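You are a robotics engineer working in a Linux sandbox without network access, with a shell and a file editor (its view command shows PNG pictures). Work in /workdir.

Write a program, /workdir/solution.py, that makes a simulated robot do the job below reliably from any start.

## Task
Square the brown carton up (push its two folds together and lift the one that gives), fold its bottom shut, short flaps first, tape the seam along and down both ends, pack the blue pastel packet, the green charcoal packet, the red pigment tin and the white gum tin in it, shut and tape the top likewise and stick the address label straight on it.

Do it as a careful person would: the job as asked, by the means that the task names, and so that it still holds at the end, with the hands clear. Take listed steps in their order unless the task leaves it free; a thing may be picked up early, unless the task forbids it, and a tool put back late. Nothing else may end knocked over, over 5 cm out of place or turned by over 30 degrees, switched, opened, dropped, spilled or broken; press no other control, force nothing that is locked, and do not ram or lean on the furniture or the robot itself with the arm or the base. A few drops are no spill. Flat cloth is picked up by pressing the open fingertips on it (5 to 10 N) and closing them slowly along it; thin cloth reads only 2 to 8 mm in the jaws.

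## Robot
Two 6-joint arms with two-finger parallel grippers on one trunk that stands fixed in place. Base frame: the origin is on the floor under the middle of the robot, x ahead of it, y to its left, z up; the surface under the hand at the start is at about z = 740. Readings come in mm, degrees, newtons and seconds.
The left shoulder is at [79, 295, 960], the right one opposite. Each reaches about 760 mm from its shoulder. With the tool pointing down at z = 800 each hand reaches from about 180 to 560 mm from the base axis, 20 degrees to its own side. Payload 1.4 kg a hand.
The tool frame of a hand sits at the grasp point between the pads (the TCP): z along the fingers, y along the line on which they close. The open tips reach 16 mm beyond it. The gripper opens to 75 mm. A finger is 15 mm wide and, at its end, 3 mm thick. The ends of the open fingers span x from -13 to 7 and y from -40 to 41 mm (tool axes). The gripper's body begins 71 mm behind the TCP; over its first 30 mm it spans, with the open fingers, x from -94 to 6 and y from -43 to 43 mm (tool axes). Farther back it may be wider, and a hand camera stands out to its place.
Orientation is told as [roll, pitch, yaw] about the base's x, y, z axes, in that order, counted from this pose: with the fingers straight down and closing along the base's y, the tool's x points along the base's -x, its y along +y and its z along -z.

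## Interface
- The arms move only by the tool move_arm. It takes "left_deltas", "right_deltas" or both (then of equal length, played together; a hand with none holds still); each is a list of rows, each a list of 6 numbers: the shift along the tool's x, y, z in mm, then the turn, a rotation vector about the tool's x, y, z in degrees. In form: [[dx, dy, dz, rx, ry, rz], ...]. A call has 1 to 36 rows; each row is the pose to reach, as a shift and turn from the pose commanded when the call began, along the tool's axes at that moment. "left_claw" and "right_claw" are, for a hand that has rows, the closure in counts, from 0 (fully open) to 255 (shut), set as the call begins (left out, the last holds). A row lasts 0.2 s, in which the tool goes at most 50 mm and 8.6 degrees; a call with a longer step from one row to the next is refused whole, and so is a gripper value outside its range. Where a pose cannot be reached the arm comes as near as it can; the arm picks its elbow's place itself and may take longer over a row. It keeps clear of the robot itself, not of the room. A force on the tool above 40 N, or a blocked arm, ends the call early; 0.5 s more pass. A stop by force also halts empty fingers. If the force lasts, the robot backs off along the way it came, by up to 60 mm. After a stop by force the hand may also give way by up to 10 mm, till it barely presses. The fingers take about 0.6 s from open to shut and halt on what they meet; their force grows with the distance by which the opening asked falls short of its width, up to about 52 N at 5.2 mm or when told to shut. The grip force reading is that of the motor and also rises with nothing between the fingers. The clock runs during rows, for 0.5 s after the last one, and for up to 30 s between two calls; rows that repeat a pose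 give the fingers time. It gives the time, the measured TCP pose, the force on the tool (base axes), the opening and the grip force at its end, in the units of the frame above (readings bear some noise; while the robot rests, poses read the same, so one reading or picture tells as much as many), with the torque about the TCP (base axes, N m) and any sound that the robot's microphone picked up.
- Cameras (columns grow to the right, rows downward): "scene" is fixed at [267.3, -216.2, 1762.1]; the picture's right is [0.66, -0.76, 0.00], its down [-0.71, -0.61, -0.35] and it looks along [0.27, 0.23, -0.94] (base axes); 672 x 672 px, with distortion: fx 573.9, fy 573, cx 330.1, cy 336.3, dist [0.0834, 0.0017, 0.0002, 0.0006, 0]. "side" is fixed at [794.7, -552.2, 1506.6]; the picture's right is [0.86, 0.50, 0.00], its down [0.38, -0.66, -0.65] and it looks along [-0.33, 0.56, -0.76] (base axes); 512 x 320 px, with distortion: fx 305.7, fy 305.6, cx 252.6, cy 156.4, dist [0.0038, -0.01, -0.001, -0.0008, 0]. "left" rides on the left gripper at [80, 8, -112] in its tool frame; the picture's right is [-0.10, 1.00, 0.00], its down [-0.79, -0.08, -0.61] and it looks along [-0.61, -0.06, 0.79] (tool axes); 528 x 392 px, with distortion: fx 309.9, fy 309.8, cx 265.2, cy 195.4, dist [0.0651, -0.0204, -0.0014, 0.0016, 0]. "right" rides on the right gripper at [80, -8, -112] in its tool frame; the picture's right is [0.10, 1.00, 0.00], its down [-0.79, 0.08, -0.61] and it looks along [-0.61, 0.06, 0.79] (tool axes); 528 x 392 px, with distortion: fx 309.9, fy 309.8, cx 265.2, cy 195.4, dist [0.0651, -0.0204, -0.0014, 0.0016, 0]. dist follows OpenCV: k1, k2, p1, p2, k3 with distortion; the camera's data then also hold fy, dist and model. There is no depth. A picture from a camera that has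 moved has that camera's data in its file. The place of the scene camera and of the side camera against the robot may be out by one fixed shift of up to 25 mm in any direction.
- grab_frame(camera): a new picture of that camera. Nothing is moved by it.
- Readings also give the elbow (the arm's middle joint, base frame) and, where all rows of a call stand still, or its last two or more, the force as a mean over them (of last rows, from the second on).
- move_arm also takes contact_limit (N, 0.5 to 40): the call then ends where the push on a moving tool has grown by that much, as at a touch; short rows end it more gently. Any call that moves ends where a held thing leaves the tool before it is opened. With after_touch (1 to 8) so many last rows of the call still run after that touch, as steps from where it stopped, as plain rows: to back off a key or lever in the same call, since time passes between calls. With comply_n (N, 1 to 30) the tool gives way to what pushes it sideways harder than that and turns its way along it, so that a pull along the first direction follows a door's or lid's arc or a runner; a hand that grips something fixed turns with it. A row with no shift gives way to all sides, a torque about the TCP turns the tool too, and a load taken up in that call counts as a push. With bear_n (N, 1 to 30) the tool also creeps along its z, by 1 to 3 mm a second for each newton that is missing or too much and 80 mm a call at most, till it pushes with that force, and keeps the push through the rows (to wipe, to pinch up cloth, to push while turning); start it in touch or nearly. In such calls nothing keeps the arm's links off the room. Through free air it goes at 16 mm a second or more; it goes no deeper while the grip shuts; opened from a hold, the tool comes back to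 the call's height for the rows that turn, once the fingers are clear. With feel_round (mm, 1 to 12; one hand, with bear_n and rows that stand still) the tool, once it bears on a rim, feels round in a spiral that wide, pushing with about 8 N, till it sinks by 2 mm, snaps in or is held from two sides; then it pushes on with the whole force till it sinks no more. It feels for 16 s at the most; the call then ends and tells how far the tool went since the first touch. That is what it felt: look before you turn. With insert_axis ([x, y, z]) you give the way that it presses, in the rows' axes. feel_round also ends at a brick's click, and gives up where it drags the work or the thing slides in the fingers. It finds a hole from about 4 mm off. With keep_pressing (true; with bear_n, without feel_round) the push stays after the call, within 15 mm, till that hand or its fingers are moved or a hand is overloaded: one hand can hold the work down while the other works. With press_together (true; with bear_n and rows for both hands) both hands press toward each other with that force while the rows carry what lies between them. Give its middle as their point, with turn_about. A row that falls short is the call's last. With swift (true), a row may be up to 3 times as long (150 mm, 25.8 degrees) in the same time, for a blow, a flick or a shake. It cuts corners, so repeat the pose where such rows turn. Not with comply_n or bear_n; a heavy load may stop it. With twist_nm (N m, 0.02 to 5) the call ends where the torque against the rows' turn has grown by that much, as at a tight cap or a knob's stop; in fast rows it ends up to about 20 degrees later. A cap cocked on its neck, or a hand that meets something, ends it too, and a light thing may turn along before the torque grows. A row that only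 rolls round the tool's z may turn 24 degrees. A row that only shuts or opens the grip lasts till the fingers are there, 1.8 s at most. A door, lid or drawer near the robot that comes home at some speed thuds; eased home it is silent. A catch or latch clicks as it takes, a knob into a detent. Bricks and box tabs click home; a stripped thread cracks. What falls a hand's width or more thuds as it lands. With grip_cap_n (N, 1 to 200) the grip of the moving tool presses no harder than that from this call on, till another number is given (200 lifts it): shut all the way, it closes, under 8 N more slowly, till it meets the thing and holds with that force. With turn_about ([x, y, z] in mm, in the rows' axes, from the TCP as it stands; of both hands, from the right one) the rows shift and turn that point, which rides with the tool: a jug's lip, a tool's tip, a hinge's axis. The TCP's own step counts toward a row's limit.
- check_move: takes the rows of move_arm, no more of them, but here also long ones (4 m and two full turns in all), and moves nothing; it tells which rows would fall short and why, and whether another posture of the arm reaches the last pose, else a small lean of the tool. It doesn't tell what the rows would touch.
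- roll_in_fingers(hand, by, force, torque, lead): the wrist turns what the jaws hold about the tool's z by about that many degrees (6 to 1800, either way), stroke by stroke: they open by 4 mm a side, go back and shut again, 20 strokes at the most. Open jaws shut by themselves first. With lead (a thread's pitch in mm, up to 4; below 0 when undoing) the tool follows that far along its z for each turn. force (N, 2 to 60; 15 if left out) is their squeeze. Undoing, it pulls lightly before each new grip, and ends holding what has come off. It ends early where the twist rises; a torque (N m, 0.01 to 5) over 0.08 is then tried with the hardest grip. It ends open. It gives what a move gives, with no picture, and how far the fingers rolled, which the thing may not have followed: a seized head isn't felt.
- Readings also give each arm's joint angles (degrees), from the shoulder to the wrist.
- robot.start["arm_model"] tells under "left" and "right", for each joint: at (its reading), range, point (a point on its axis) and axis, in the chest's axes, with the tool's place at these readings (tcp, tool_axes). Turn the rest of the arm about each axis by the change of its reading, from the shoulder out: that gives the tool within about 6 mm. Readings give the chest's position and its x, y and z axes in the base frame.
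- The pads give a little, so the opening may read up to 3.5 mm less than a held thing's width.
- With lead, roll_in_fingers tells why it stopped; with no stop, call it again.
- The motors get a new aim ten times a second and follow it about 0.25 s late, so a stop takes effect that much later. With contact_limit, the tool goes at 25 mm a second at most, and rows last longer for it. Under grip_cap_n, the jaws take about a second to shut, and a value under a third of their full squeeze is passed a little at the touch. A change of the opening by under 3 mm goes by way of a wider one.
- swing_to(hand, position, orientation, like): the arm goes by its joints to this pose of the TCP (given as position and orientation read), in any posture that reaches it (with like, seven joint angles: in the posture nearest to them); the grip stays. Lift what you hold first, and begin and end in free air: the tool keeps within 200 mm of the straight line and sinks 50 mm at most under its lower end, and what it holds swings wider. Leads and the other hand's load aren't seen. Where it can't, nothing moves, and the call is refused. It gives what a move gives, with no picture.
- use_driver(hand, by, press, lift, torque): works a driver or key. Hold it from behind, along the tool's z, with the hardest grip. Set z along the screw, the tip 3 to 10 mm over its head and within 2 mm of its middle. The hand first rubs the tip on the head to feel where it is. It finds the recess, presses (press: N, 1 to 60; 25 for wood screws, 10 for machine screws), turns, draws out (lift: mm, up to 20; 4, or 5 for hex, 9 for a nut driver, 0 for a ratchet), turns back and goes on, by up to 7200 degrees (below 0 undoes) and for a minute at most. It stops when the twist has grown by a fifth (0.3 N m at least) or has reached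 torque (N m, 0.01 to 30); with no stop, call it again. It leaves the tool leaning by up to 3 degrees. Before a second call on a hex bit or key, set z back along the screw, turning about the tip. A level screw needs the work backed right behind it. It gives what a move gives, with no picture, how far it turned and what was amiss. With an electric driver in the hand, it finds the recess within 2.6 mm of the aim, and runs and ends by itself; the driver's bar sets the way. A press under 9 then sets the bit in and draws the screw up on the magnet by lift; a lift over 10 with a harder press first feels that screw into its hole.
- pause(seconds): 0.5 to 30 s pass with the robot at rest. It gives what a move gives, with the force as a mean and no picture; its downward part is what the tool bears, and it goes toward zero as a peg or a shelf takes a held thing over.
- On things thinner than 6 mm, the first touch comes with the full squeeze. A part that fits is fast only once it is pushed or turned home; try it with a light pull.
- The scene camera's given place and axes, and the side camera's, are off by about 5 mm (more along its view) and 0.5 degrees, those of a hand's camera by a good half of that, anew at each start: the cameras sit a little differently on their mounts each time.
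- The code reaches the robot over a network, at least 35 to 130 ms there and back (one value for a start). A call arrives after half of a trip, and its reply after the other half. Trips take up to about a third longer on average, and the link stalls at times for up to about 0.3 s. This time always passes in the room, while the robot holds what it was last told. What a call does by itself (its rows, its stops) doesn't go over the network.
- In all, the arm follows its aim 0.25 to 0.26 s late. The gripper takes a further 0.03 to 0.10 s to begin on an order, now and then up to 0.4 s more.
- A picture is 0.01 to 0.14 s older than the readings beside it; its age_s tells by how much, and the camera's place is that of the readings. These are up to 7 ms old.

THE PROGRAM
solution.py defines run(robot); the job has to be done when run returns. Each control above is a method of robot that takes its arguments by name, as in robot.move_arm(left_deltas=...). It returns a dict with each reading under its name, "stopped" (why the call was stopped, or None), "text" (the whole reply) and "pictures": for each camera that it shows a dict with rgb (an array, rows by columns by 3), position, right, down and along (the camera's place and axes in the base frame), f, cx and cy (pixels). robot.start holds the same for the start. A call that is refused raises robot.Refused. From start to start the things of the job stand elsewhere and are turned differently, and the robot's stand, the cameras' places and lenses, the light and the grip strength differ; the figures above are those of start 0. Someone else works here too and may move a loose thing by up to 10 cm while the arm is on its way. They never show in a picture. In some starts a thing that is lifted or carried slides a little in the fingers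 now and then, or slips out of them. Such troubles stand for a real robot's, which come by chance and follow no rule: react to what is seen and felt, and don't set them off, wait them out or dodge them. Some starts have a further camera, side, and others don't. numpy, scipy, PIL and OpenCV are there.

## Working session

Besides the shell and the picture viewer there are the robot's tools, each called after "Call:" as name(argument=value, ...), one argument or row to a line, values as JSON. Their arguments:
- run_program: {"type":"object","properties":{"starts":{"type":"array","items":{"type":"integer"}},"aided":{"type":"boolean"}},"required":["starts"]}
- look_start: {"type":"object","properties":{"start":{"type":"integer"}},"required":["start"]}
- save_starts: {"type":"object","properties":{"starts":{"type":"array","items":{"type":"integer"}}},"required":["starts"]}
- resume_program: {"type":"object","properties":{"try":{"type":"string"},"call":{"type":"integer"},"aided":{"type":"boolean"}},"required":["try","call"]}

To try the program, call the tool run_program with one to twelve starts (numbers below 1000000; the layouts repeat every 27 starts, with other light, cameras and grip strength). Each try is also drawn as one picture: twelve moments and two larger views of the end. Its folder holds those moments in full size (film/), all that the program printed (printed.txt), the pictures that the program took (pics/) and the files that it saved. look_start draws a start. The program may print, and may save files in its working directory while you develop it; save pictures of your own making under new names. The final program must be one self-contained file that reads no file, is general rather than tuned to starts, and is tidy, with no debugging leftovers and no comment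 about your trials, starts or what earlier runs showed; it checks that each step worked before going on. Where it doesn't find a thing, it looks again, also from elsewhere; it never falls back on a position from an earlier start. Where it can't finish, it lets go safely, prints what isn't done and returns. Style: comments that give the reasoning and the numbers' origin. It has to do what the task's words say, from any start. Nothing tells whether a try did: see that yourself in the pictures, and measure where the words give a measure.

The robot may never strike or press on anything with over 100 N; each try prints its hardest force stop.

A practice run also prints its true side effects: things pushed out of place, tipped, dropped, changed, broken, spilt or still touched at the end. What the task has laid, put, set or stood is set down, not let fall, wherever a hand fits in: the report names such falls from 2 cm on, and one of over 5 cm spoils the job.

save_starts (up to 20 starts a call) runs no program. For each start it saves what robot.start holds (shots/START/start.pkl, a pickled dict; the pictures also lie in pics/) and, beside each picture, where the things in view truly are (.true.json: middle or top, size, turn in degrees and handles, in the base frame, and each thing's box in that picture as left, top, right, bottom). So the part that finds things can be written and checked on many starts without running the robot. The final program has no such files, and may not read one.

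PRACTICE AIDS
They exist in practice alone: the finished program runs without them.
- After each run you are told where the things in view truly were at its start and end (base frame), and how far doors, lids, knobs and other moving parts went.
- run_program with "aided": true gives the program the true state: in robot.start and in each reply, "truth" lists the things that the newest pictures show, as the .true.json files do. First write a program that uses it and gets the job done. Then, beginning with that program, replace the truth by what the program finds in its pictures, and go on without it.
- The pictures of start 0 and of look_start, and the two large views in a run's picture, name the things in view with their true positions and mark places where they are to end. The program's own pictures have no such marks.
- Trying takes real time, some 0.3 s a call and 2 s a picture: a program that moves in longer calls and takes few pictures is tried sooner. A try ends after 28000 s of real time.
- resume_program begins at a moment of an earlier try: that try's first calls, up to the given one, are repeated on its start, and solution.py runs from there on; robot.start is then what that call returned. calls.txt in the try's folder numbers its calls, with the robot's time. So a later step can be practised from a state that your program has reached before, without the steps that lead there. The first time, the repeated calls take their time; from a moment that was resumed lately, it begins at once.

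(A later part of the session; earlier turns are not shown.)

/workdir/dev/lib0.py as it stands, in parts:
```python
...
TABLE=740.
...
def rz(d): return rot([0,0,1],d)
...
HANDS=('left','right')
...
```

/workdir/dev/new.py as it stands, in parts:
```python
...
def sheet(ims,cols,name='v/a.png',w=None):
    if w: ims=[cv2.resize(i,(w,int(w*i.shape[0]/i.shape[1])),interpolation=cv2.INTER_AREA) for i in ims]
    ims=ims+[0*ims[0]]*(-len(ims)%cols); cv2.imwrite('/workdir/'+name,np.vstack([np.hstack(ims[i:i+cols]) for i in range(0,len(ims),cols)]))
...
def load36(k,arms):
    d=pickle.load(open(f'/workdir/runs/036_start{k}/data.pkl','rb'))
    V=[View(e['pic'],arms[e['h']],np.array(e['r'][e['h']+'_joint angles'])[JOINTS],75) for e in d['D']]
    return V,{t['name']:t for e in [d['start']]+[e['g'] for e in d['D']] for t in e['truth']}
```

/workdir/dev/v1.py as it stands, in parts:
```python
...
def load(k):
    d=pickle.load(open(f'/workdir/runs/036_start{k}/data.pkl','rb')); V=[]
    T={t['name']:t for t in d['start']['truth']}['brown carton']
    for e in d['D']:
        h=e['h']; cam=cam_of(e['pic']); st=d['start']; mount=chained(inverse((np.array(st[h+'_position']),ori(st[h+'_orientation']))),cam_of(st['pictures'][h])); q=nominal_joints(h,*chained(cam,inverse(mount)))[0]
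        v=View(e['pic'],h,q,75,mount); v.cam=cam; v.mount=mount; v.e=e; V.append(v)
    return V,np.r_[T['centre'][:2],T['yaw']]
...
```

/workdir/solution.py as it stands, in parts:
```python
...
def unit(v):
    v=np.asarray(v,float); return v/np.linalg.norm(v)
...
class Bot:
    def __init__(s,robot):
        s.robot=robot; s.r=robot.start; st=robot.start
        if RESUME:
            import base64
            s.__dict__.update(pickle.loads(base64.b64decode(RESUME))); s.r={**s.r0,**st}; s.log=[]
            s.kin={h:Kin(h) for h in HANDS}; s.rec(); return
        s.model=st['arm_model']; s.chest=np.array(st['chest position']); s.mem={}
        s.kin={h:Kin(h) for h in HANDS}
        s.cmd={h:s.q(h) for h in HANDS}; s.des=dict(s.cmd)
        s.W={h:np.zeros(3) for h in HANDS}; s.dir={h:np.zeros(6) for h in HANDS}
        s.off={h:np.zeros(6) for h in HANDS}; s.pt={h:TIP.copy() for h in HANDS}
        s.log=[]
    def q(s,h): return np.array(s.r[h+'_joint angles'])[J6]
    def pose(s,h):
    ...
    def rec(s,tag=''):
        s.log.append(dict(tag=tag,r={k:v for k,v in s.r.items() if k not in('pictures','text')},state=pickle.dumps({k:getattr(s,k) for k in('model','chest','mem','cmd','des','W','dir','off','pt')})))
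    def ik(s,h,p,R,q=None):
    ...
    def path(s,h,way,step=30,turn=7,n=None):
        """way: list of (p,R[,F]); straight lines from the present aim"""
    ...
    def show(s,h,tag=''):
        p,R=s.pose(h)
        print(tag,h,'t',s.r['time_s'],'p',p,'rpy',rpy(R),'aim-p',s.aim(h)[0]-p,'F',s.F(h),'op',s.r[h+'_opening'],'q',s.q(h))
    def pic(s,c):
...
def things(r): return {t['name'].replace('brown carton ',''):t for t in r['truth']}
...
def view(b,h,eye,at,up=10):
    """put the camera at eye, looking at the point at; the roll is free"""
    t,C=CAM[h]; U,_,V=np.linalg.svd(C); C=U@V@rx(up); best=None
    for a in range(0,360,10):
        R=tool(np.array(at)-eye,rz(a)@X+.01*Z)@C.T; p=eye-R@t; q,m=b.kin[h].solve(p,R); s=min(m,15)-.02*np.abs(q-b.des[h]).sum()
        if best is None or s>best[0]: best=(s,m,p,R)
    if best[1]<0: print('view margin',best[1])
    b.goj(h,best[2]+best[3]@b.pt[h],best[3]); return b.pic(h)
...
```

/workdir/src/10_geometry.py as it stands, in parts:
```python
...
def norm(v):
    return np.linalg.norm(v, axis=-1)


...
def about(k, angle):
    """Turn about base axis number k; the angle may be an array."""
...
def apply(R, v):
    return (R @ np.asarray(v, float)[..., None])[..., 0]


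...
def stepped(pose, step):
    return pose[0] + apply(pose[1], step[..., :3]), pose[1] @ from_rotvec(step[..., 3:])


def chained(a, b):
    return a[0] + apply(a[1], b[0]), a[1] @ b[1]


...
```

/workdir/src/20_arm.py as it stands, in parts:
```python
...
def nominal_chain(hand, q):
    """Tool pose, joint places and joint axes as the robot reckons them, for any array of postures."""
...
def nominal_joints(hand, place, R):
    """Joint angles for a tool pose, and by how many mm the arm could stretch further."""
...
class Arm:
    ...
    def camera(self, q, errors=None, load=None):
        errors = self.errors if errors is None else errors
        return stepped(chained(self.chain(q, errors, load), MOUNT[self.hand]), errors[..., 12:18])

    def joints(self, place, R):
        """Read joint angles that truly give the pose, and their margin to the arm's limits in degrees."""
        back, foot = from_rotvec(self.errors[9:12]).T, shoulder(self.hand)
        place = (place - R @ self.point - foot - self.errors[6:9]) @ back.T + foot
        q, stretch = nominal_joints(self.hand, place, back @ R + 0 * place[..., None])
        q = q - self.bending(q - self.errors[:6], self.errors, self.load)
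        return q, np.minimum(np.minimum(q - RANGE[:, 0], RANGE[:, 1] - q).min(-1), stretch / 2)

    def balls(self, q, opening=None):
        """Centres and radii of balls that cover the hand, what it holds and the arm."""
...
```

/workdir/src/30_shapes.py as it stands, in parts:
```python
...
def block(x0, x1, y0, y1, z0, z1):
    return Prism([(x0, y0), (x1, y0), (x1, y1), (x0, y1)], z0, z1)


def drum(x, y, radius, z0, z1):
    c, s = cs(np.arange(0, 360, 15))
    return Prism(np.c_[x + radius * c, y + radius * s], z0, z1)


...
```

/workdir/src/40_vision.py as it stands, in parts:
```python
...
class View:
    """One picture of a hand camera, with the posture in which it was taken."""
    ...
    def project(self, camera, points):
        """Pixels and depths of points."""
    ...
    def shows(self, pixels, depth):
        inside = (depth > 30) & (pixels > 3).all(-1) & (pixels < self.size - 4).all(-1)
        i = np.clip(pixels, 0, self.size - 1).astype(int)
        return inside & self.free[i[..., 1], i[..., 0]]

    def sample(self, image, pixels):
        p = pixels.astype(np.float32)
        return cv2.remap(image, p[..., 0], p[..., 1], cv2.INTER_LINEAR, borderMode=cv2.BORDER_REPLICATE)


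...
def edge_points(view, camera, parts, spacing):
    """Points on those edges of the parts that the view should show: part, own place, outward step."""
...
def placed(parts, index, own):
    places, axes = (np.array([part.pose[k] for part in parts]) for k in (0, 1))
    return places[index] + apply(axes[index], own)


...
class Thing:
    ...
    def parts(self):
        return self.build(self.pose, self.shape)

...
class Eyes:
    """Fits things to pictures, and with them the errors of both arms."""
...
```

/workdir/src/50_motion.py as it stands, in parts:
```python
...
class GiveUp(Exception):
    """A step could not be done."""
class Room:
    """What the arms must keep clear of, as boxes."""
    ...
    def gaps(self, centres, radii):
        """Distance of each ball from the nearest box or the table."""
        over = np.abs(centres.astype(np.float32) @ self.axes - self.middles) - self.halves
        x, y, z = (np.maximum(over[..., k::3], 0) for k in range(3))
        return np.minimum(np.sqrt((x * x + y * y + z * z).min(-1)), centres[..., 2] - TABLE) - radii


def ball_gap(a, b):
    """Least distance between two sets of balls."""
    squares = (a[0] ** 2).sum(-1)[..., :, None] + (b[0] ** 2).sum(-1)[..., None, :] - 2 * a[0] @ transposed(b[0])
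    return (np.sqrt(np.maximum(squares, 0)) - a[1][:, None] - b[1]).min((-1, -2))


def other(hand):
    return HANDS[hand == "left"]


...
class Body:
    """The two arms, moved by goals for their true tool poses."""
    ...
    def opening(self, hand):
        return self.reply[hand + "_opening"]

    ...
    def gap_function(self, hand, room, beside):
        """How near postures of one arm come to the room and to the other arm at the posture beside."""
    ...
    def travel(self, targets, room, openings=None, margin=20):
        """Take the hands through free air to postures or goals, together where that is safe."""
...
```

View /workdir/v/a.png

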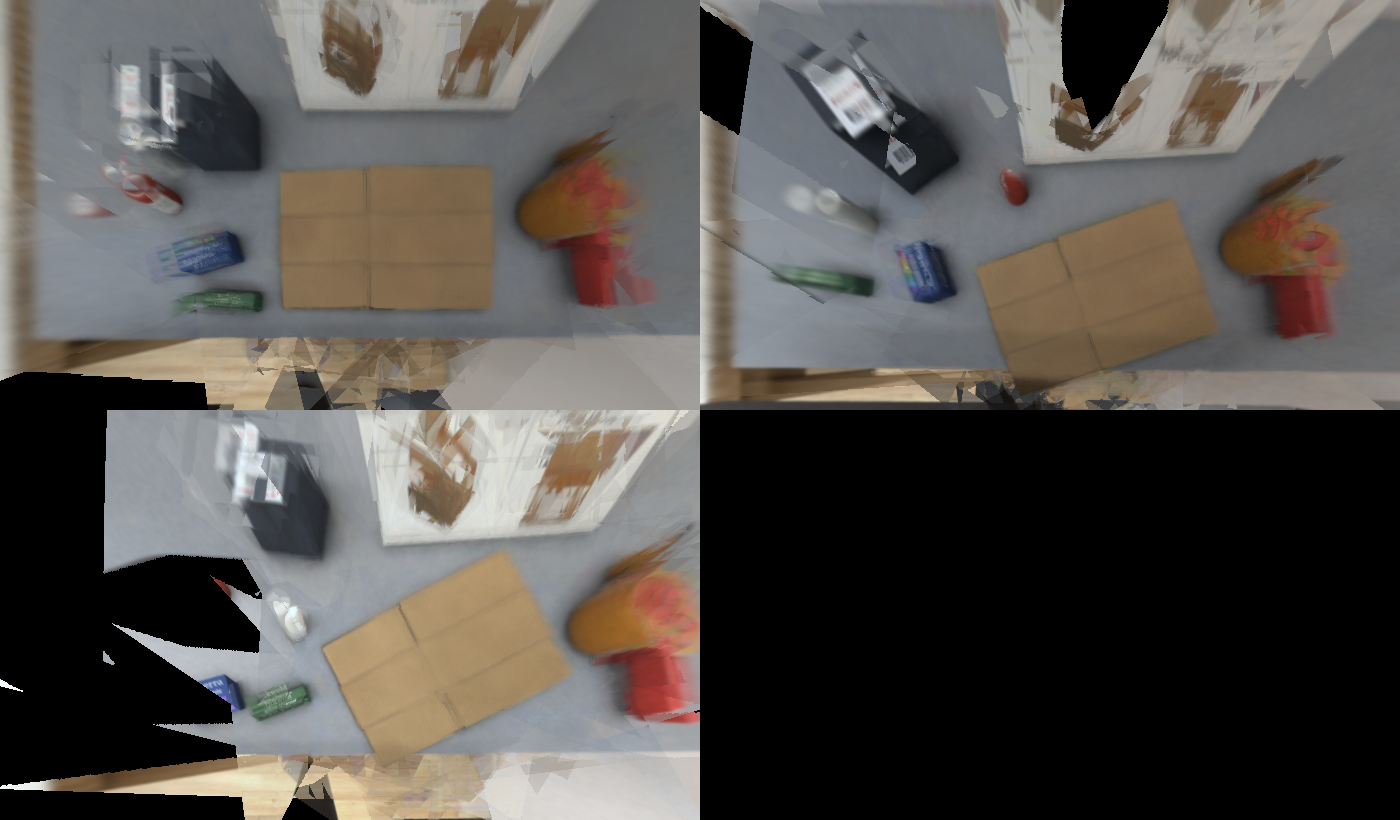

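```bash
cd /workdir && cat > dev/w2.py <<'E'
exec(open('/workdir/dev/new.py').read())
ims=[]
def crop(v,cam,c,r,S=420):
    px,d=v.project(cam,np.array(c,float)); h=r*v.focal[0]/d
    M=np.array([[S/2/h,0,S/2-px[0]*S/2/h],[0,S/2/h,S/2-px[1]*S/2/h]])
    return cv2.warpAffine(np.ascontiguousarray(v.rgb[...,::-1]),M,(S,S),flags=cv2.INTER_CUBIC),M
for name,r,n in (('red tape gun',180,4),('label feeder',110,4),('white gum tin',50,2),('red pigment tin',50,2)):
  C=[]
  for k in (6,13,9):
    arms={h:Arm(h) for h in HANDS}; V,T=load36(k,arms); eL,eR,_=pickle.load(open(f'dev/cal{k}.pkl','rb'))
    arms['left'].errors,arms['right'].errors=eL,eR
    c=np.array(T[name]['centre'])
    for v in V:
        cam=arms[v.hand].camera(v.q); P=c+r*.6*np.array([[0,0,0],[1,0,0],[-1,0,0],[0,1,0],[0,-1,0]])
        C.append((v.shows(*v.project(cam,P)).mean()-norm(cam[0]-c)/2000,k,v,cam,c))
  C.sort(key=lambda e:-e[0])
  for e in C[:n]: ims.append(crop(*e[2:],r,380)[0])
sheet(ims,4)
E
python dev/w2.py 2>/dev/null; python - <<'E'
import pickle
d=pickle.load(open('/workdir/runs/036_start6/data.pkl','rb'))
T={t['name']:t for e in [d['start']]+[e['g'] for e in d['D']] for t in e['truth']}
for n in ('carton leaflet','red tape gun','address label','label feeder'): print(T[n])
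print(T.keys())
E
```

```text
{'name': 'carton leaflet', 'centre': [809.0, -200.0, 873.0], 'size': [420.0, 193.0, 265.0], 'yaw': -90.0, 'tilt': 0, 'foot_top_z': [740.0, 1005.0]}
{'name': 'red tape gun', 'centre': [474.0, -486.0, 769.0], 'size': [307.0, 125.0, 58.0], 'yaw': 10.0, 'tilt': 0, 'foot_top_z': [740.0, 798.0], 'handles': [[385.0, -519.0, 769.0]]}
{'name': 'address label', 'centre': [620.0, 155.0, 815.0], 'size': [76.0, 114.0, 0.0], 'yaw': -90.0, 'tilt': 0, 'foot_top_z': [814.0, 816.0]}
{'name': 'label feeder', 'centre': [646.0, 155.0, 777.0], 'size': [120.0, 118.0, 75.0], 'yaw': -90.0, 'tilt': 0, 'foot_top_z': [740.0, 815.0]}
dict_keys(['brown carton', 'blue pastel packet', 'brown carton inside', 'green charcoal packet', 'red pigment tin', 'white gum tin', 'address label', 'brown carton left bottom flap', 'brown carton front bottom flap', 'brown carton back bottom flap', 'brown carton left wall', 'brown carton right bottom flap', 'brown carton back wall', 'label feeder', 'brown carton right wall', 'brown carton left top flap', 'brown carton front top flap', 'brown carton back top flap', 'red tape gun', 'carton leaflet'])
```

View /workdir/v/a.png

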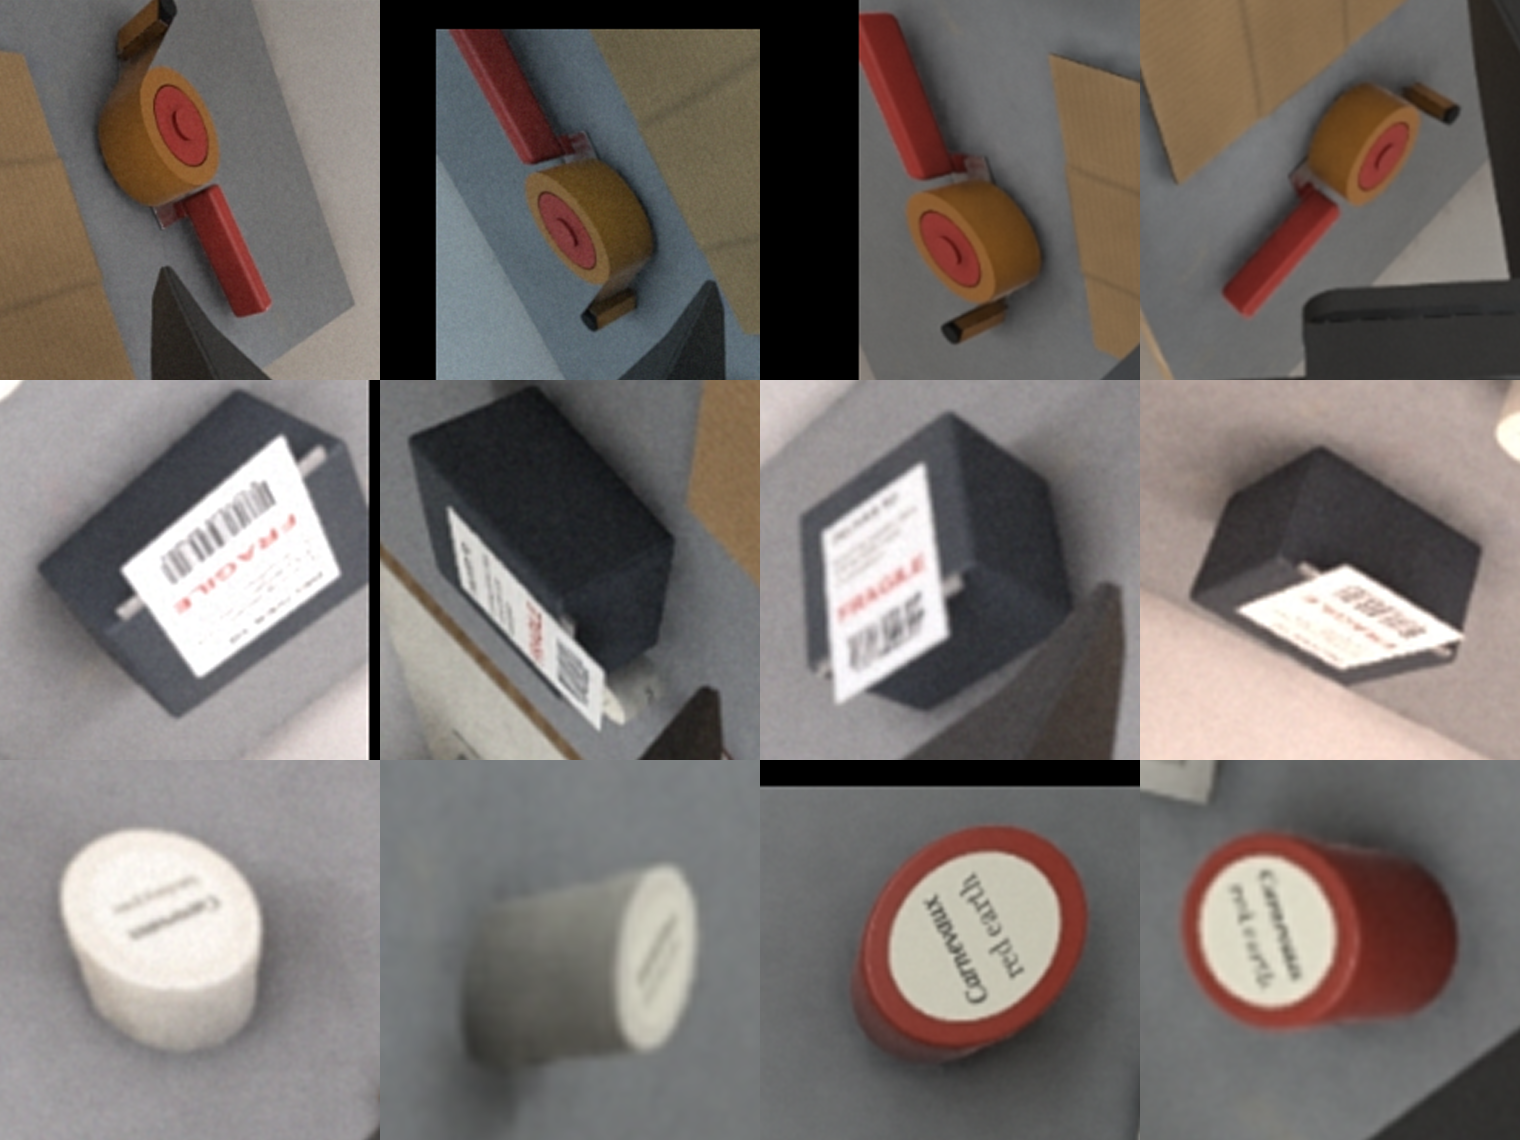

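```bash
cd /workdir && cat > dev/w3.py <<'E'
exec(open('/workdir/dev/new.py').read())
I=(ORIGIN,np.eye(3))
def wire(v,cam,parts,M=None,im=None):
    idx,own,out,al=edge_points(v,cam,parts,2)
    px=v.project(cam,placed(parts,idx,own))[0]
    if M is not None: px=px@M[:,:2].T+M[:,2]
    for p in px: cv2.circle(im,tuple(p.round().astype(int)),1,(0,255,0),-1)
def crop(v,cam,c,r,S=420):
    px,d=v.project(cam,np.array(c,float)); h=r*v.focal[0]/d
    M=np.array([[S/2/h,0,S/2-px[0]*S/2/h],[0,S/2/h,S/2-px[1]*S/2/h]])
    return cv2.warpAffine(np.ascontiguousarray(v.rgb[...,::-1]),M,(S,S),flags=cv2.INTER_CUBIC),M
def gunp(pose,s):
    return [Part(block(s[0],s[1],s[2],s[3],s[4],s[5]),pose,'x'),Part(drum(s[6],s[7],s[8],s[9],s[10]),pose,'x'),Part(drum(s[11],s[12],12,-26,26),pose,'x')]
def feedp(pose,s):
    return [Part(block(s[0],s[1],s[2],s[3],0,s[4]),pose,'x'),Part(block(-38,38,s[5],s[6],74.5,75.5),pose,'x')]
def cardp(pose,s):
    return [Part(block(-210,210,-2,0,0,s[1]),chained(pose,(s[2]*Y,about(0,-s[0]))),'x')]
class P2: pass
ims=[]
for name,build,s0,sp,r in (('red tape gun',gunp,[-296,-168,21.5,45.5,-18,18,-107,60.5,54,-24,24,0,0],3,180),('label feeder',feedp,[-60,60,-59,59,74,-83,31],4,110),('carton leaflet',cardp,[30,300,-80],8,300)):
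  for k in (6,13,9):
    arms={h:Arm(h) for h in HANDS}; V,T=load36(k,arms); eL,eR,cov=pickle.load(open(f'dev/cal{k}.pkl','rb'))
    arms['left'].errors,arms['right'].errors=eL,eR; E=Eyes(arms); E.cov=cov
    c=np.array(T[name]['centre']); R=rz(T[name]['yaw'])
    pose=(c+R@[141.5,-50.5,0],R) if 'gun' in name else (c*[1,1,0]+TABLE*Z,R)
    P=c+r*.6*np.array([[0,0,0],[1,0,0],[-1,0,0],[0,1,0],[0,-1,0]])
    W=sorted(V,key=lambda v:-v.shows(*v.project(E.camera(v),P)).mean()+norm(E.camera(v)[0]-c)/2000)[:8]
    # geometry changes with the shape here, so fit by direct search on edge strength
    from scipy.optimize import minimize
    G=[cv2.GaussianBlur(np.sqrt(sum((cv2.Sobel(np.log(v.image+10),-1,*d)**2).sum(-1) for d in((0,1),(1,0)))),(0,0),1.) for v in W]
    def cost(s):
        t=0
        for v,g in zip(W,G):
            cam=E.camera(v); parts=build(pose,s); idx,own,_,_=edge_points(v,cam,parts,3)
            if len(idx): t+=np.sqrt(v.sample(g,v.project(cam,placed(parts,idx,own))[0][None])).mean()
        return -t
    s=np.array(s0,float)
    for step in (sp,sp/2,sp/2,sp/4,sp/4):
        for i in range(len(s)):
            s=min((s+d*step*np.eye(len(s))[i] for d in(0,-1,1)),key=cost)
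    print(name,k,s)
    im,M=crop(W[0],E.camera(W[0]),c,r,440); wire(W[0],E.camera(W[0]),build(pose,s),M,im); ims.append(im)
sheet(ims,3)
E
time python dev/w3.py 2>&1 | tail -20
```

```text
red tape gun 6 [-288.5  -160.5    26.75   44.75  -14.25   15.    -99.5    65.75   54.    -25.5    20.25   -4.5     7.5 ]
red tape gun 13 [-296.   -169.5    23.75   43.25  -15.     14.25 -107.     57.5    55.5   -25.5    22.5    -6.     -2.25]
red tape gun 9 [-288.5  -161.25   26.75   45.5   -15.     15.   -101.     59.75   57.    -29.25   20.25    5.25    4.5 ]
label feeder 6 [-55.  54. -49.  60.  70. -73.  36.]
label feeder 13 [-54.  64. -49.  49.  76. -83.  40.]
label feeder 9 [-53.  53. -49.  57.  75. -85.  34.]
carton leaflet 6 [ 32. 300. -76.]
carton leaflet 13 [ 24. 280. -92.]
carton leaflet 9 [ 30. 280. -84.]
real	0m22.378s
user	0m22.020s
sys	0m0.345s
```

View /workdir/v/a.png

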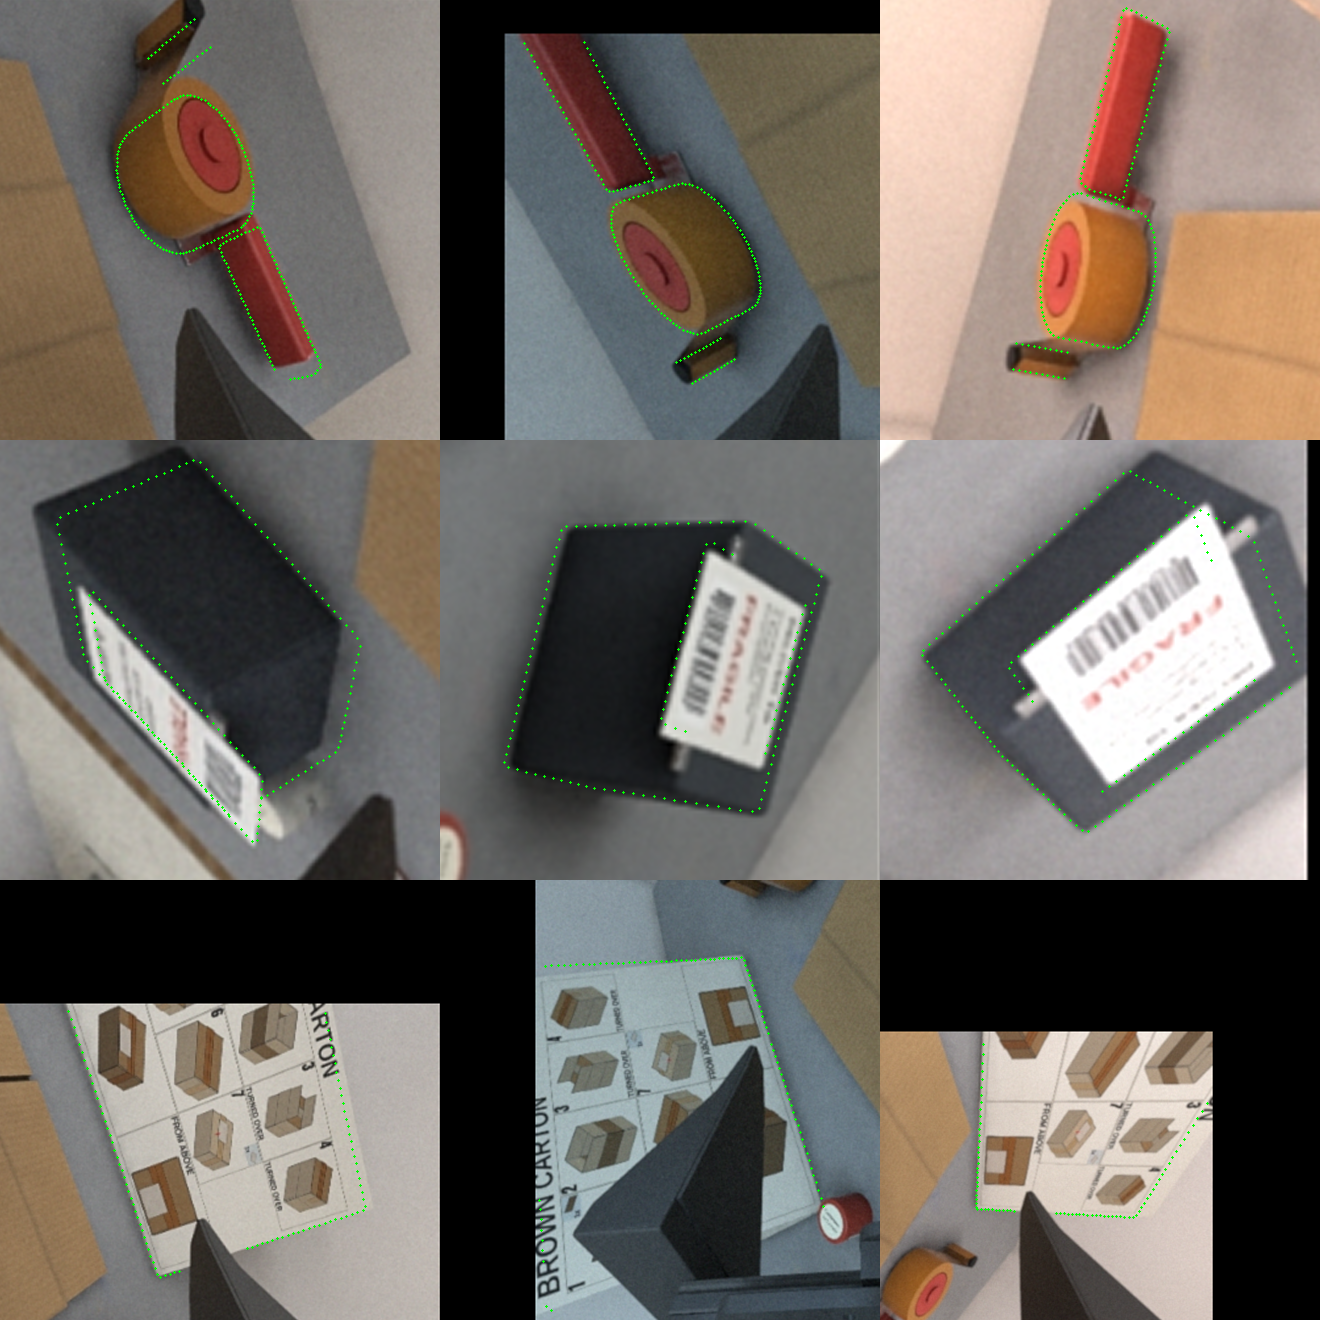

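```bash
cd /workdir && cat >> src/35_things.py <<'E'


def rigid(*pieces):
    """The build function of a thing made of fixed (shape, colour) pieces."""
    return lambda pose, shape: [Part(piece, pose, colour) for piece, colour in pieces]


# The goods, each from the middle of its foot; x runs along a packet.
GOODS = {"blue packet": rigid((block(-50, 50, -27, 27, 0, 24), "blue")),
         "green packet": rigid((block(-55, 55, -17, 17, 0, 22), "green")),
         "red tin": rigid((drum(0, 0, 24, 0, 42), "red")),
         "white tin": rigid((drum(0, 0, 21, 0, 36), "grey"))}
# The tape gun, from the middle of its roller: x from the handle to the nose, z up as it lies on its side.
gun_parts = rigid((block(-296, -168, 22.5, 44.5, -15, 15), "red"), (drum(-107, 60.5, 54, -24, 24), "orange"),
                  (drum(0, 0, 12, -26, 26), None))
GUN_HEIGHT = 29
# The feeder from the middle of its foot, and the label from its own middle; y runs from the label's free end.
feeder_parts = rigid((block(-58, 58, -50, 58, 0, 74), "black"))
label_parts = rigid((block(-38, 38, -57, 57, -0.3, 0.3), "white"))
LABEL_ON_FEEDER = (vec(0, -26, 75), np.eye(3))


def card_parts(pose, shape):
    """The instruction card, from the middle of its lower edge; it leans back by 30 degrees."""
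    return [Part(block(-210, 210, 0, 3, 0, 300), chained(pose, (ORIGIN, about(0, -30))), "white")]
E
cat > src/60_scene.py <<'E'


# ---------------------------------------------------------------- looking

# Tool orientations to choose from: all those whose fingers do not point upward.
ORIENTATIONS = Rotation.random(24000, random_state=0).as_matrix()
ORIENTATIONS = ORIENTATIONS[ORIENTATIONS[:, 2, 2] < 0.1]
# Joint angles at which an arm waits out of the way, over its own end of the table.
ASIDE = vec(-50, -12, 95, 55, 90, 0)


def patch(x, y, depth, breadth):
    """A grid of points on the table."""
    return vec(*[(x + i * depth / 2, y + j * breadth / 2, TABLE + 20) for i in (-1, 0, 1) for j in (-1, -0.3, 0.3, 1)])


class Scene:
    """The robot and all that it knows of the table."""

    def __init__(self, robot):
        self.body = Body(robot)
        self.eyes = Eyes(self.body.arms)
        self.things = {}
        self.edge = None            # x of the table's front edge
        self.rng = np.random.default_rng(0)
        self.first_views = {hand: self.view_of(hand, robot.start) for hand in HANDS}

    def room(self, *without):
        return Room([part for name, thing in self.things.items() if name not in without for part in thing.parts()])

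    def view_of(self, hand, reply):
        body = self.body
        return View(reply["pictures"][hand], body.arms[hand], body.q(hand), body.opening(hand),
                    [body.arms[other(hand)].balls(body.q(other(hand)))])

    def picture(self, hand):
        return self.view_of(hand, self.body.robot.grab_frame(camera=hand))

    def vantage(self, hand, points, room, distances=(230, 420), unlike=()):
        """A free posture, not far off, from which the camera sees the points, and differently from earlier views."""
        body, lens, n = self.body, self.first_views[hand], len(ORIENTATIONS)
        arm, axes = body.arms[hand], ORIENTATIONS @ MOUNT[hand][1]
        # The lower half of the picture is mostly filled by the fingers.
        sight = apply(axes, unit(self.rng.uniform((-0.3, -0.4, 1), (0.3, -0.05, 1), (n, 3))))
        eye = points.mean(0) - sight * self.rng.uniform(*distances, (n, 1))
        q, margin = arm.joints(eye + apply(ORIENTATIONS, arm.point - MOUNT[hand][0]), ORIENTATIONS)
        q, eye, axes, sight = (a[(margin > 4) & (sight[:, 2] < -0.45)] for a in (q, eye, axes, sight))
        seen = lens.shows(*lens.project((ORIGIN, np.eye(3)), (points - eye[:, None]) @ axes))
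        merit = -0.8 * sight[:, 2] - np.abs(q - body.drives[hand].aim).max(1) / 250
        if unlike:
            merit += np.min([norm(sight - unit(points.mean(0) - self.eyes.camera(view)[0])).clip(max=0.7)
                             + (norm(q - view.q) / 120).clip(max=0.8) * (view.hand == hand) for view in unlike], 0)
        free = body.gap_function(hand, room, body.drives[other(hand)].aim)
        others = body.arms[other(hand)].balls(body.q(other(hand)))
        best = np.argsort(-merit - 3 * seen.mean(1))[:500]
        best = best[free(q[best]) > 30][:120]
        if not len(best):
            raise GiveUp(f"the {hand} hand finds no place to look from")
        rays = points[:, None] + np.linspace(0.12, 0.9, 14)[:, None] * (eye[best, None, None] - points[:, None])
        clear = (room.gaps(rays, 0).min(-1) > 6) & (ball_gap((rays, np.zeros(14)), others) > 10)
        return q[best[np.argmax(merit[best] + 3 * (seen[best] & clear).mean(1))]]

    def look(self, hand, points, room=None, **wishes):
        room = room or self.room()
        self.body.travel({hand: self.vantage(hand, points, room, **wishes)}, room)
        return self.picture(hand)

    def step_aside(self, *hands):
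        self.body.travel({hand: ASIDE for hand in hands}, self.room())


# Until the things are found, the hands keep out of all the space that they might fill.
UNKNOWN_ROOM = Room([Part(box, (ORIGIN, np.eye(3)), None)
                     for box in (block(150, 1200, -900, 900, 0, 810), block(500, 1200, -300, 500, 0, 830),
                                 block(640, 1200, -900, 900, 0, 1020))])
CARTON_AREA, GUN_AREA = patch(430, -200, 330, 520), patch(450, -530, 380, 200)
NEAR_GOODS_AREA, FAR_GOODS_AREA = patch(400, 130, 320, 440), patch(620, 100, 300, 460)


def survey_views(scene):
    """Pictures of the whole table from postures that differ enough to tell the arms' errors."""
    views = list(scene.first_views.values())
    for hand, areas in (("right", [CARTON_AREA] * 3 + [FAR_GOODS_AREA, CARTON_AREA, CARTON_AREA, GUN_AREA, GUN_AREA]),
                        ("left", [NEAR_GOODS_AREA, FAR_GOODS_AREA] * 2 + [CARTON_AREA] * 4)):
        scene.body.travel({other(hand): ASIDE}, UNKNOWN_ROOM)
        for area in areas:
            views.append(scene.look(hand, area, UNKNOWN_ROOM, distances=(330, 520), unlike=views))
    return views
E
cat > build.py <<'E'
"""build.py [dev/exp.py [TRY:STAGE ...]]  -> solution.py (with the dev harness if an experiment is named)"""
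import sys,glob,base64,zlib,os
src=''.join(open(f).read() for f in sorted(glob.glob('/workdir/src/*.py')))
if len(sys.argv)>1:
    res={}
    for a in sys.argv[2:]:
        run,stage=a.split(':'); 
        for d in glob.glob(f'/workdir/runs/{run}*'):
            f=glob.glob(f'{d}/ck_{stage}_*.bin')
            if not f: print(d,'no checkpoint'); continue
            f=sorted(f,key=lambda s:float(s.split('_')[-1][:-4]))[-1]
            t=float(f.split('_')[-1][:-4]); calls=[l.split() for l in open(d+'/calls.txt') if l.split() and l.split()[0].isdigit()]
            c=[c for c in calls if abs(float(c[1])-t)<.11]
            print('resume',os.path.basename(d),'call',c[-1][0] if c else None,'t',t)
            res[t]=base64.b64encode(open(f,'rb').read()).decode()
    src+='\nRESUME=%r\n'%res+open('/workdir/dev/harness.py').read()+open(sys.argv[1]).read()
open('/workdir/solution.py','w').write(src)
E
cat > dev/harness.py <<'E'
import pickle,io,zlib,base64,sys,time,traceback,types
np.set_printoptions(precision=1,suppress=True,linewidth=170)
_G=globals(); LOG=[]; TRUTH={}; NOW=[0.]; VIEWS=[]
def _names():
    N={id(v):k for k,v in _G.items() if isinstance(v,(type,types.FunctionType))}
    N.update({id(v):('GOODS',k) for k,v in GOODS.items()}); return N
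def dumps(o):
    N=_names(); f=io.BytesIO()
    class P(pickle.Pickler):
        def persistent_id(s,x):
            if isinstance(x,Spy): return 'ROBOT'
            if isinstance(x,(type,types.FunctionType)) and id(x) in N and getattr(x,'__module__','')==__name__: return N[id(x)]
    P(f).dump(o); return zlib.compress(f.getvalue(),3)
def loads(b,robot=None):
    class U(pickle.Unpickler):
        def persistent_load(s,k): return robot if k=='ROBOT' else GOODS[k[1]] if isinstance(k,tuple) else _G[k]
    return U(io.BytesIO(zlib.decompress(b))).load()
def _vget(s):
    d=dict(s.__dict__); d['gain']=(s.image.mean((0,1))/s.rgb.mean((0,1))); del d['image']; d['rgb']=cv2.imencode('.jpg',s.rgb[...,::-1],[1,97])[1]; d['free']=cv2.imencode('.png',s.free.astype('u1'))[1]; return d
def _vset(s,d):
    s.__dict__.update(d); s.rgb=cv2.imdecode(d['rgb'],1)[...,::-1]; s.free=cv2.imdecode(d['free'],0)>0; s.image=cv2.GaussianBlur((s.rgb*d['gain']).astype('f4'),(0,0),.8)
View.__getstate__=_vget; View.__setstate__=_vset
def log(*a):
    with open('log.txt','a') as f: print('%.1f'%NOW[0],*a,file=f)
class Spy:
    def __init__(s,r): s.r=r; s.start=r.start; s.Refused=r.Refused; s.take(r.start)
    def take(s,rep):
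        NOW[0]=rep.get('time_s',NOW[0])
        for t in rep.get('truth',[]) or []: TRUTH[t['name']]=dict(t,t=NOW[0])
    def __getattr__(s,n):
        def call(**k):
            rep=getattr(s.r,n)(**k); s.take(rep)
            odd=[x for x in rep if 'out of reach' in x]
            if rep.get('stopped') or odd: log('STOP',rep.get('stopped'),odd)
            if rep.get('heard'): log('heard',rep['heard'])
            return rep
        return call
def checkpoint(scene,stage):
    scene.body.reply={k:v for k,v in scene.body.reply.items() if k!='pictures'}
    open('ck_%s_%.2f.bin'%(stage,NOW[0]),'wb').write(dumps(scene)); log('== checkpoint',stage)
def restore(robot):
    for t,b in RESUME.items():
        if abs(t-robot.start['time_s'])<.11: return loads(base64.b64decode(b),robot)
def run(robot):
    robot=Spy(robot); scene=restore(robot) or Scene(robot)
    try: main(scene)
    except Exception: print('FAILED at',NOW[0],traceback.format_exc()[-700:]); log(traceback.format_exc())
    open('views.bin','wb').write(dumps((VIEWS,TRUTH)))
E
cat > dev/new.py <<'E'
import glob,pickle,json,time,sys,os
RESUME={}
for f_ in sorted(glob.glob('/workdir/src/*.py'))+['/workdir/dev/harness.py']: exec(compile(open(f_).read(),f_,'exec'))
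np.set_printoptions(precision=2,suppress=True,linewidth=170)
def log(*a): print(*a)
def cam_of(p):
    U,_,V=np.linalg.svd(np.array([p['right'],p['down'],p['along']]).T); return np.array(p['position'],float),U@V
def draw(view,m,scale=1):
    im=np.ascontiguousarray(view.rgb[...,::-1]).copy(); im[~view.free]=im[~view.free]*.6+np.array([60,0,0])
    im=cv2.resize(im,None,fx=scale,fy=scale,interpolation=cv2.INTER_CUBIC)
    if m is not None:
        for p,v in zip(*m.points): cv2.circle(im,tuple(((p+.5)*scale-.5).round().astype(int)),1,(0,255,0) if v>.4 else (0,0,255),-1)
        cv2.putText(im,'%.2f'%m.share,(5,20),0,.6,(0,255,255),2)
    return im
def sheet(ims,cols,name='v/a.png',w=None):
    if w: ims=[cv2.resize(i,(w,int(w*i.shape[0]/i.shape[1])),interpolation=cv2.INTER_AREA) for i in ims]
    ims=ims+[0*ims[0]]*(-len(ims)%cols); cv2.imwrite('/workdir/'+name,np.vstack([np.hstack(ims[i:i+cols]) for i in range(0,len(ims),cols)]))
def ori(o): return Rotation.from_euler('xyz',o,degrees=True).as_matrix()@DOWN
def load36(k,arms):
    d=pickle.load(open(f'/workdir/runs/036_start{k}/data.pkl','rb'))
    V=[View(e['pic'],arms[e['h']],np.array(e['r'][e['h']+'_joint angles'])[JOINTS],75) for e in d['D']]
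    return V,{t['name']:t for e in [d['start']]+[e['g'] for e in d['D']] for t in e['truth']}
def ck(run,stage,robot=None):
    return loads(open(sorted(glob.glob(f'/workdir/runs/{run}/ck_{stage}_*.bin'),key=lambda s:float(s.split('_')[-1][:-4]))[-1],'rb').read(),robot)
def saved(run): return loads(open(f'/workdir/runs/{run}/views.bin','rb').read())
class Fake:
    """ideal robot without a world, for trying the planning"""
    Refused=RuntimeError
    def __init__(s,k=0,start=None):
        s.start=start or pickle.load(open(f'/workdir/shots/{k}/start.pkl','rb')); s.r=dict(s.start,stopped=None); s.t=0
        s.cmd={h:np.array(s.start[h+'_joint angles'])[JOINTS] for h in HANDS}; s.trace=[]
    def move_arm(s,**k):
        for h in HANDS:
            if h+'_deltas' in k:
                rows=np.array(k[h+'_deltas']); n=len(rows); c=nominal_chain(h,s.cmd[h]); P=stepped((c.place,c.axes),rows)
                s.cmd[h]=q=nominal_joints(h,P[0][-1],P[1][-1])[0]; s.r[h+'_joint angles']=np.insert(q,2,0)
            if h+'_claw' in k: s.r[h+'_opening']=75*(1-k[h+'_claw']/255)
        s.t+=.2*n+.6; return dict(s.r)
    def pause(s,seconds): s.t+=seconds; return dict(s.r)
    def grab_frame(s,camera): return s.start
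E
cat > dev/x1.py <<'E'
def main(scene):
    VIEWS.extend(survey_views(scene)); checkpoint(scene,'views')
    for h in HANDS: log(h,scene.body.drives[h].learnt.T)
E
cat > dev/w4.py <<'E'
exec(open('/workdir/dev/new.py').read())
for h in HANDS: c=nominal_chain(h,ASIDE); print(c.place,c.axes[:,2],c.points[2])
r=Fake(0); s=Scene(r); t=time.time(); V=survey_views(s); print(time.time()-t,r.t)
for v in V: c=s.eyes.camera(v); print(v.hand,v.q.round(),c[0].round(),c[1][:,2])
E
python dev/w4.py
```

```text
[ 271.53  552.09 1099.62] [ 0.43  0.51 -0.74] [  37.57  273.27 1218.23]
[ 271.53 -552.09 1099.62] [ 0.43 -0.51 -0.74] [  37.57 -273.27 1218.23]
1.3694190979003906 52.0
left [13. 10. 99. 71. 90. 13.] [ 241.  236. 1066.] [ 0.61 -0.07 -0.79]
right [44. 17. 90. 72. 91. 43.] [ 185.  -66. 1063.] [ 0.62  0.06 -0.78]
right [-42. -19. 108.  84.  51. 103.] [ 293. -339. 1239.] [ 0.07 -0.02 -1.  ]
right [-10. -17. 101.  71.  60. 112.] [ 316. -213. 1254.] [ 0.23 -0.15 -0.96]
right [-16.  13.  70.  83.  57. 102.] [ 428. -266. 1254.] [ 0.14 -0.12 -0.98]
right [ 16.  46.  42.  58.  63. 104.] [ 508.  -28. 1164.] [ 0.49 -0.04 -0.87]
right [  41.  -20.  107.   74.  121. -112.] [ 323. -233. 1235.] [-0.01  0.06 -1.  ]
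right [  43.   -5.   97.   70.  122. -109.] [ 369. -179. 1230.] [ 0.01  0.08 -1.  ]
right [ -26.  -13.   93.   64.   98. -110.] [ 274. -540. 1252.] [ 0.45  0.28 -0.85]
right [   4.   -8.  103.   56.  126. -102.] [ 353. -408. 1232.] [ 0.31  0.03 -0.95]
left [ 59. -20. 102.  80. 117. -89.] [ 271.  207. 1239.] [-0.02 -0.3  -0.95]
left [ 37.  30.  53.  66. 129. -77.] [ 450.  169. 1227.] [ 0.47 -0.32 -0.82]
left [  73.    4.   81.   82.  117. -108.] [ 279.   16. 1244.] [-0.13 -0.01 -0.99]
left [  16.   40.   42.   77.   99. -106.] [ 578.  283. 1160.] [-0.03 -0.45 -0.89]
left [  71.   36.   45.   70.  129. -109.] [ 324. -107. 1251.] [ 0.14 -0.2  -0.97]
left [ 69.  34.  38.  72. 109. -89.] [ 342.  -58. 1242.] [-0.11 -0.59 -0.8 ]
left [ 78.  37.  41.  77. 123. -83.] [ 274.  -91. 1220.] [ 0.01 -0.42 -0.91]
left [ 70.  22.  65.  79. 119. -76.] [ 301.   14. 1209.] [-0.02 -0.35 -0.94]
```

```bash
cd /workdir && python - <<'E'
import re
s=open('src/60_scene.py').read()
s=s.replace("""        merit = -0.8 * sight[:, 2] - np.abs(q - body.drives[hand].aim).max(1) / 250
        if unlike:
            merit += np.min([norm(sight - unit(points.mean(0) - self.eyes.camera(view)[0])).clip(max=0.7)
                             + (norm(q - view.q) / 120).clip(max=0.8) * (view.hand == hand) for view in unlike], 0)
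""","""        merit = -0.5 * sight[:, 2] - np.abs(q - body.drives[hand].aim).max(1) / 250
        if unlike:
            merit += np.min([norm(sight - unit(points.mean(0) - self.eyes.camera(view)[0])).clip(max=0.7)
                             + (norm((q - view.q)[:, :5]) / 60 + 2 * (view.hand != hand)).clip(max=1.3)
                             for view in unlike], 0)
""")
open('src/60_scene.py','w').write(s)
E
python dev/w4.py; python build.py dev/x1.py
```

```text
[ 271.53  552.09 1099.62] [ 0.43  0.51 -0.74] [  37.57  273.27 1218.23]
[ 271.53 -552.09 1099.62] [ 0.43 -0.51 -0.74] [  37.57 -273.27 1218.23]
1.3573598861694336 63.4
left [13. 10. 99. 71. 90. 13.] [ 241.  236. 1066.] [ 0.61 -0.07 -0.79]
right [44. 17. 90. 72. 91. 43.] [ 185.  -66. 1063.] [ 0.62  0.06 -0.78]
right [-42. -19. 108.  84.  51. 103.] [ 293. -339. 1239.] [ 0.07 -0.02 -1.  ]
right [-5. 22. 76. 71. 72. 85.] [ 439. -200. 1138.] [ 0.26 -0.36 -0.9 ]
right [-39.  47.  90.  82.  26. 104.] [ 474. -497.  993.] [-0.23  0.75 -0.63]
right [ 34.  37.  84.   9.  76. 112.] [ 420.   95. 1056.] [ 0.7   0.   -0.72]
right [  41.  -20.  107.   74.  121. -112.] [ 323. -233. 1237.] [-0.    0.07 -1.  ]
right [-14. -33. 151.  21.  77. -55.] [ 201. -430.  959.] [ 0.81  0.52 -0.29]
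right [ -26.  -12.   92.   65.   98. -110.] [ 276. -540. 1251.] [ 0.43  0.28 -0.86]
right [   4.   -8.  102.   56.  126. -102.] [ 354. -407. 1233.] [ 0.32  0.04 -0.95]
left [  71.   -0.   91.   85.  134. -114.] [ 273.   30. 1244.] [ 0.09  0.29 -0.95]
left [  -4.   14.  119.   -4.   61. -103.] [ 518.  410. 1010.] [ 0.27 -0.88 -0.4 ]
left [  69.  -24.  112.   67.  131. -105.] [ 248.  150. 1250.] [ 0.17 -0.17 -0.97]
left [  16.   40.   42.   77.   99. -107.] [ 579.  282. 1160.] [-0.05 -0.44 -0.9 ]
left [  71.   35.   45.   70.  129. -109.] [ 324. -106. 1253.] [ 0.14 -0.21 -0.97]
left [  41.   17.   96.   26.   76. -106.] [ 487.   61. 1079.] [-0.3  -0.72 -0.63]
left [  74.   20.  105.    8.  129. -102.] [ 291.  -48. 1107.] [ 0.21 -0.55 -0.8 ]
left [ 69. -14. 151. -29. 122. -98.] [ 264.  136. 1078.] [ 0.24 -0.86 -0.45]
```

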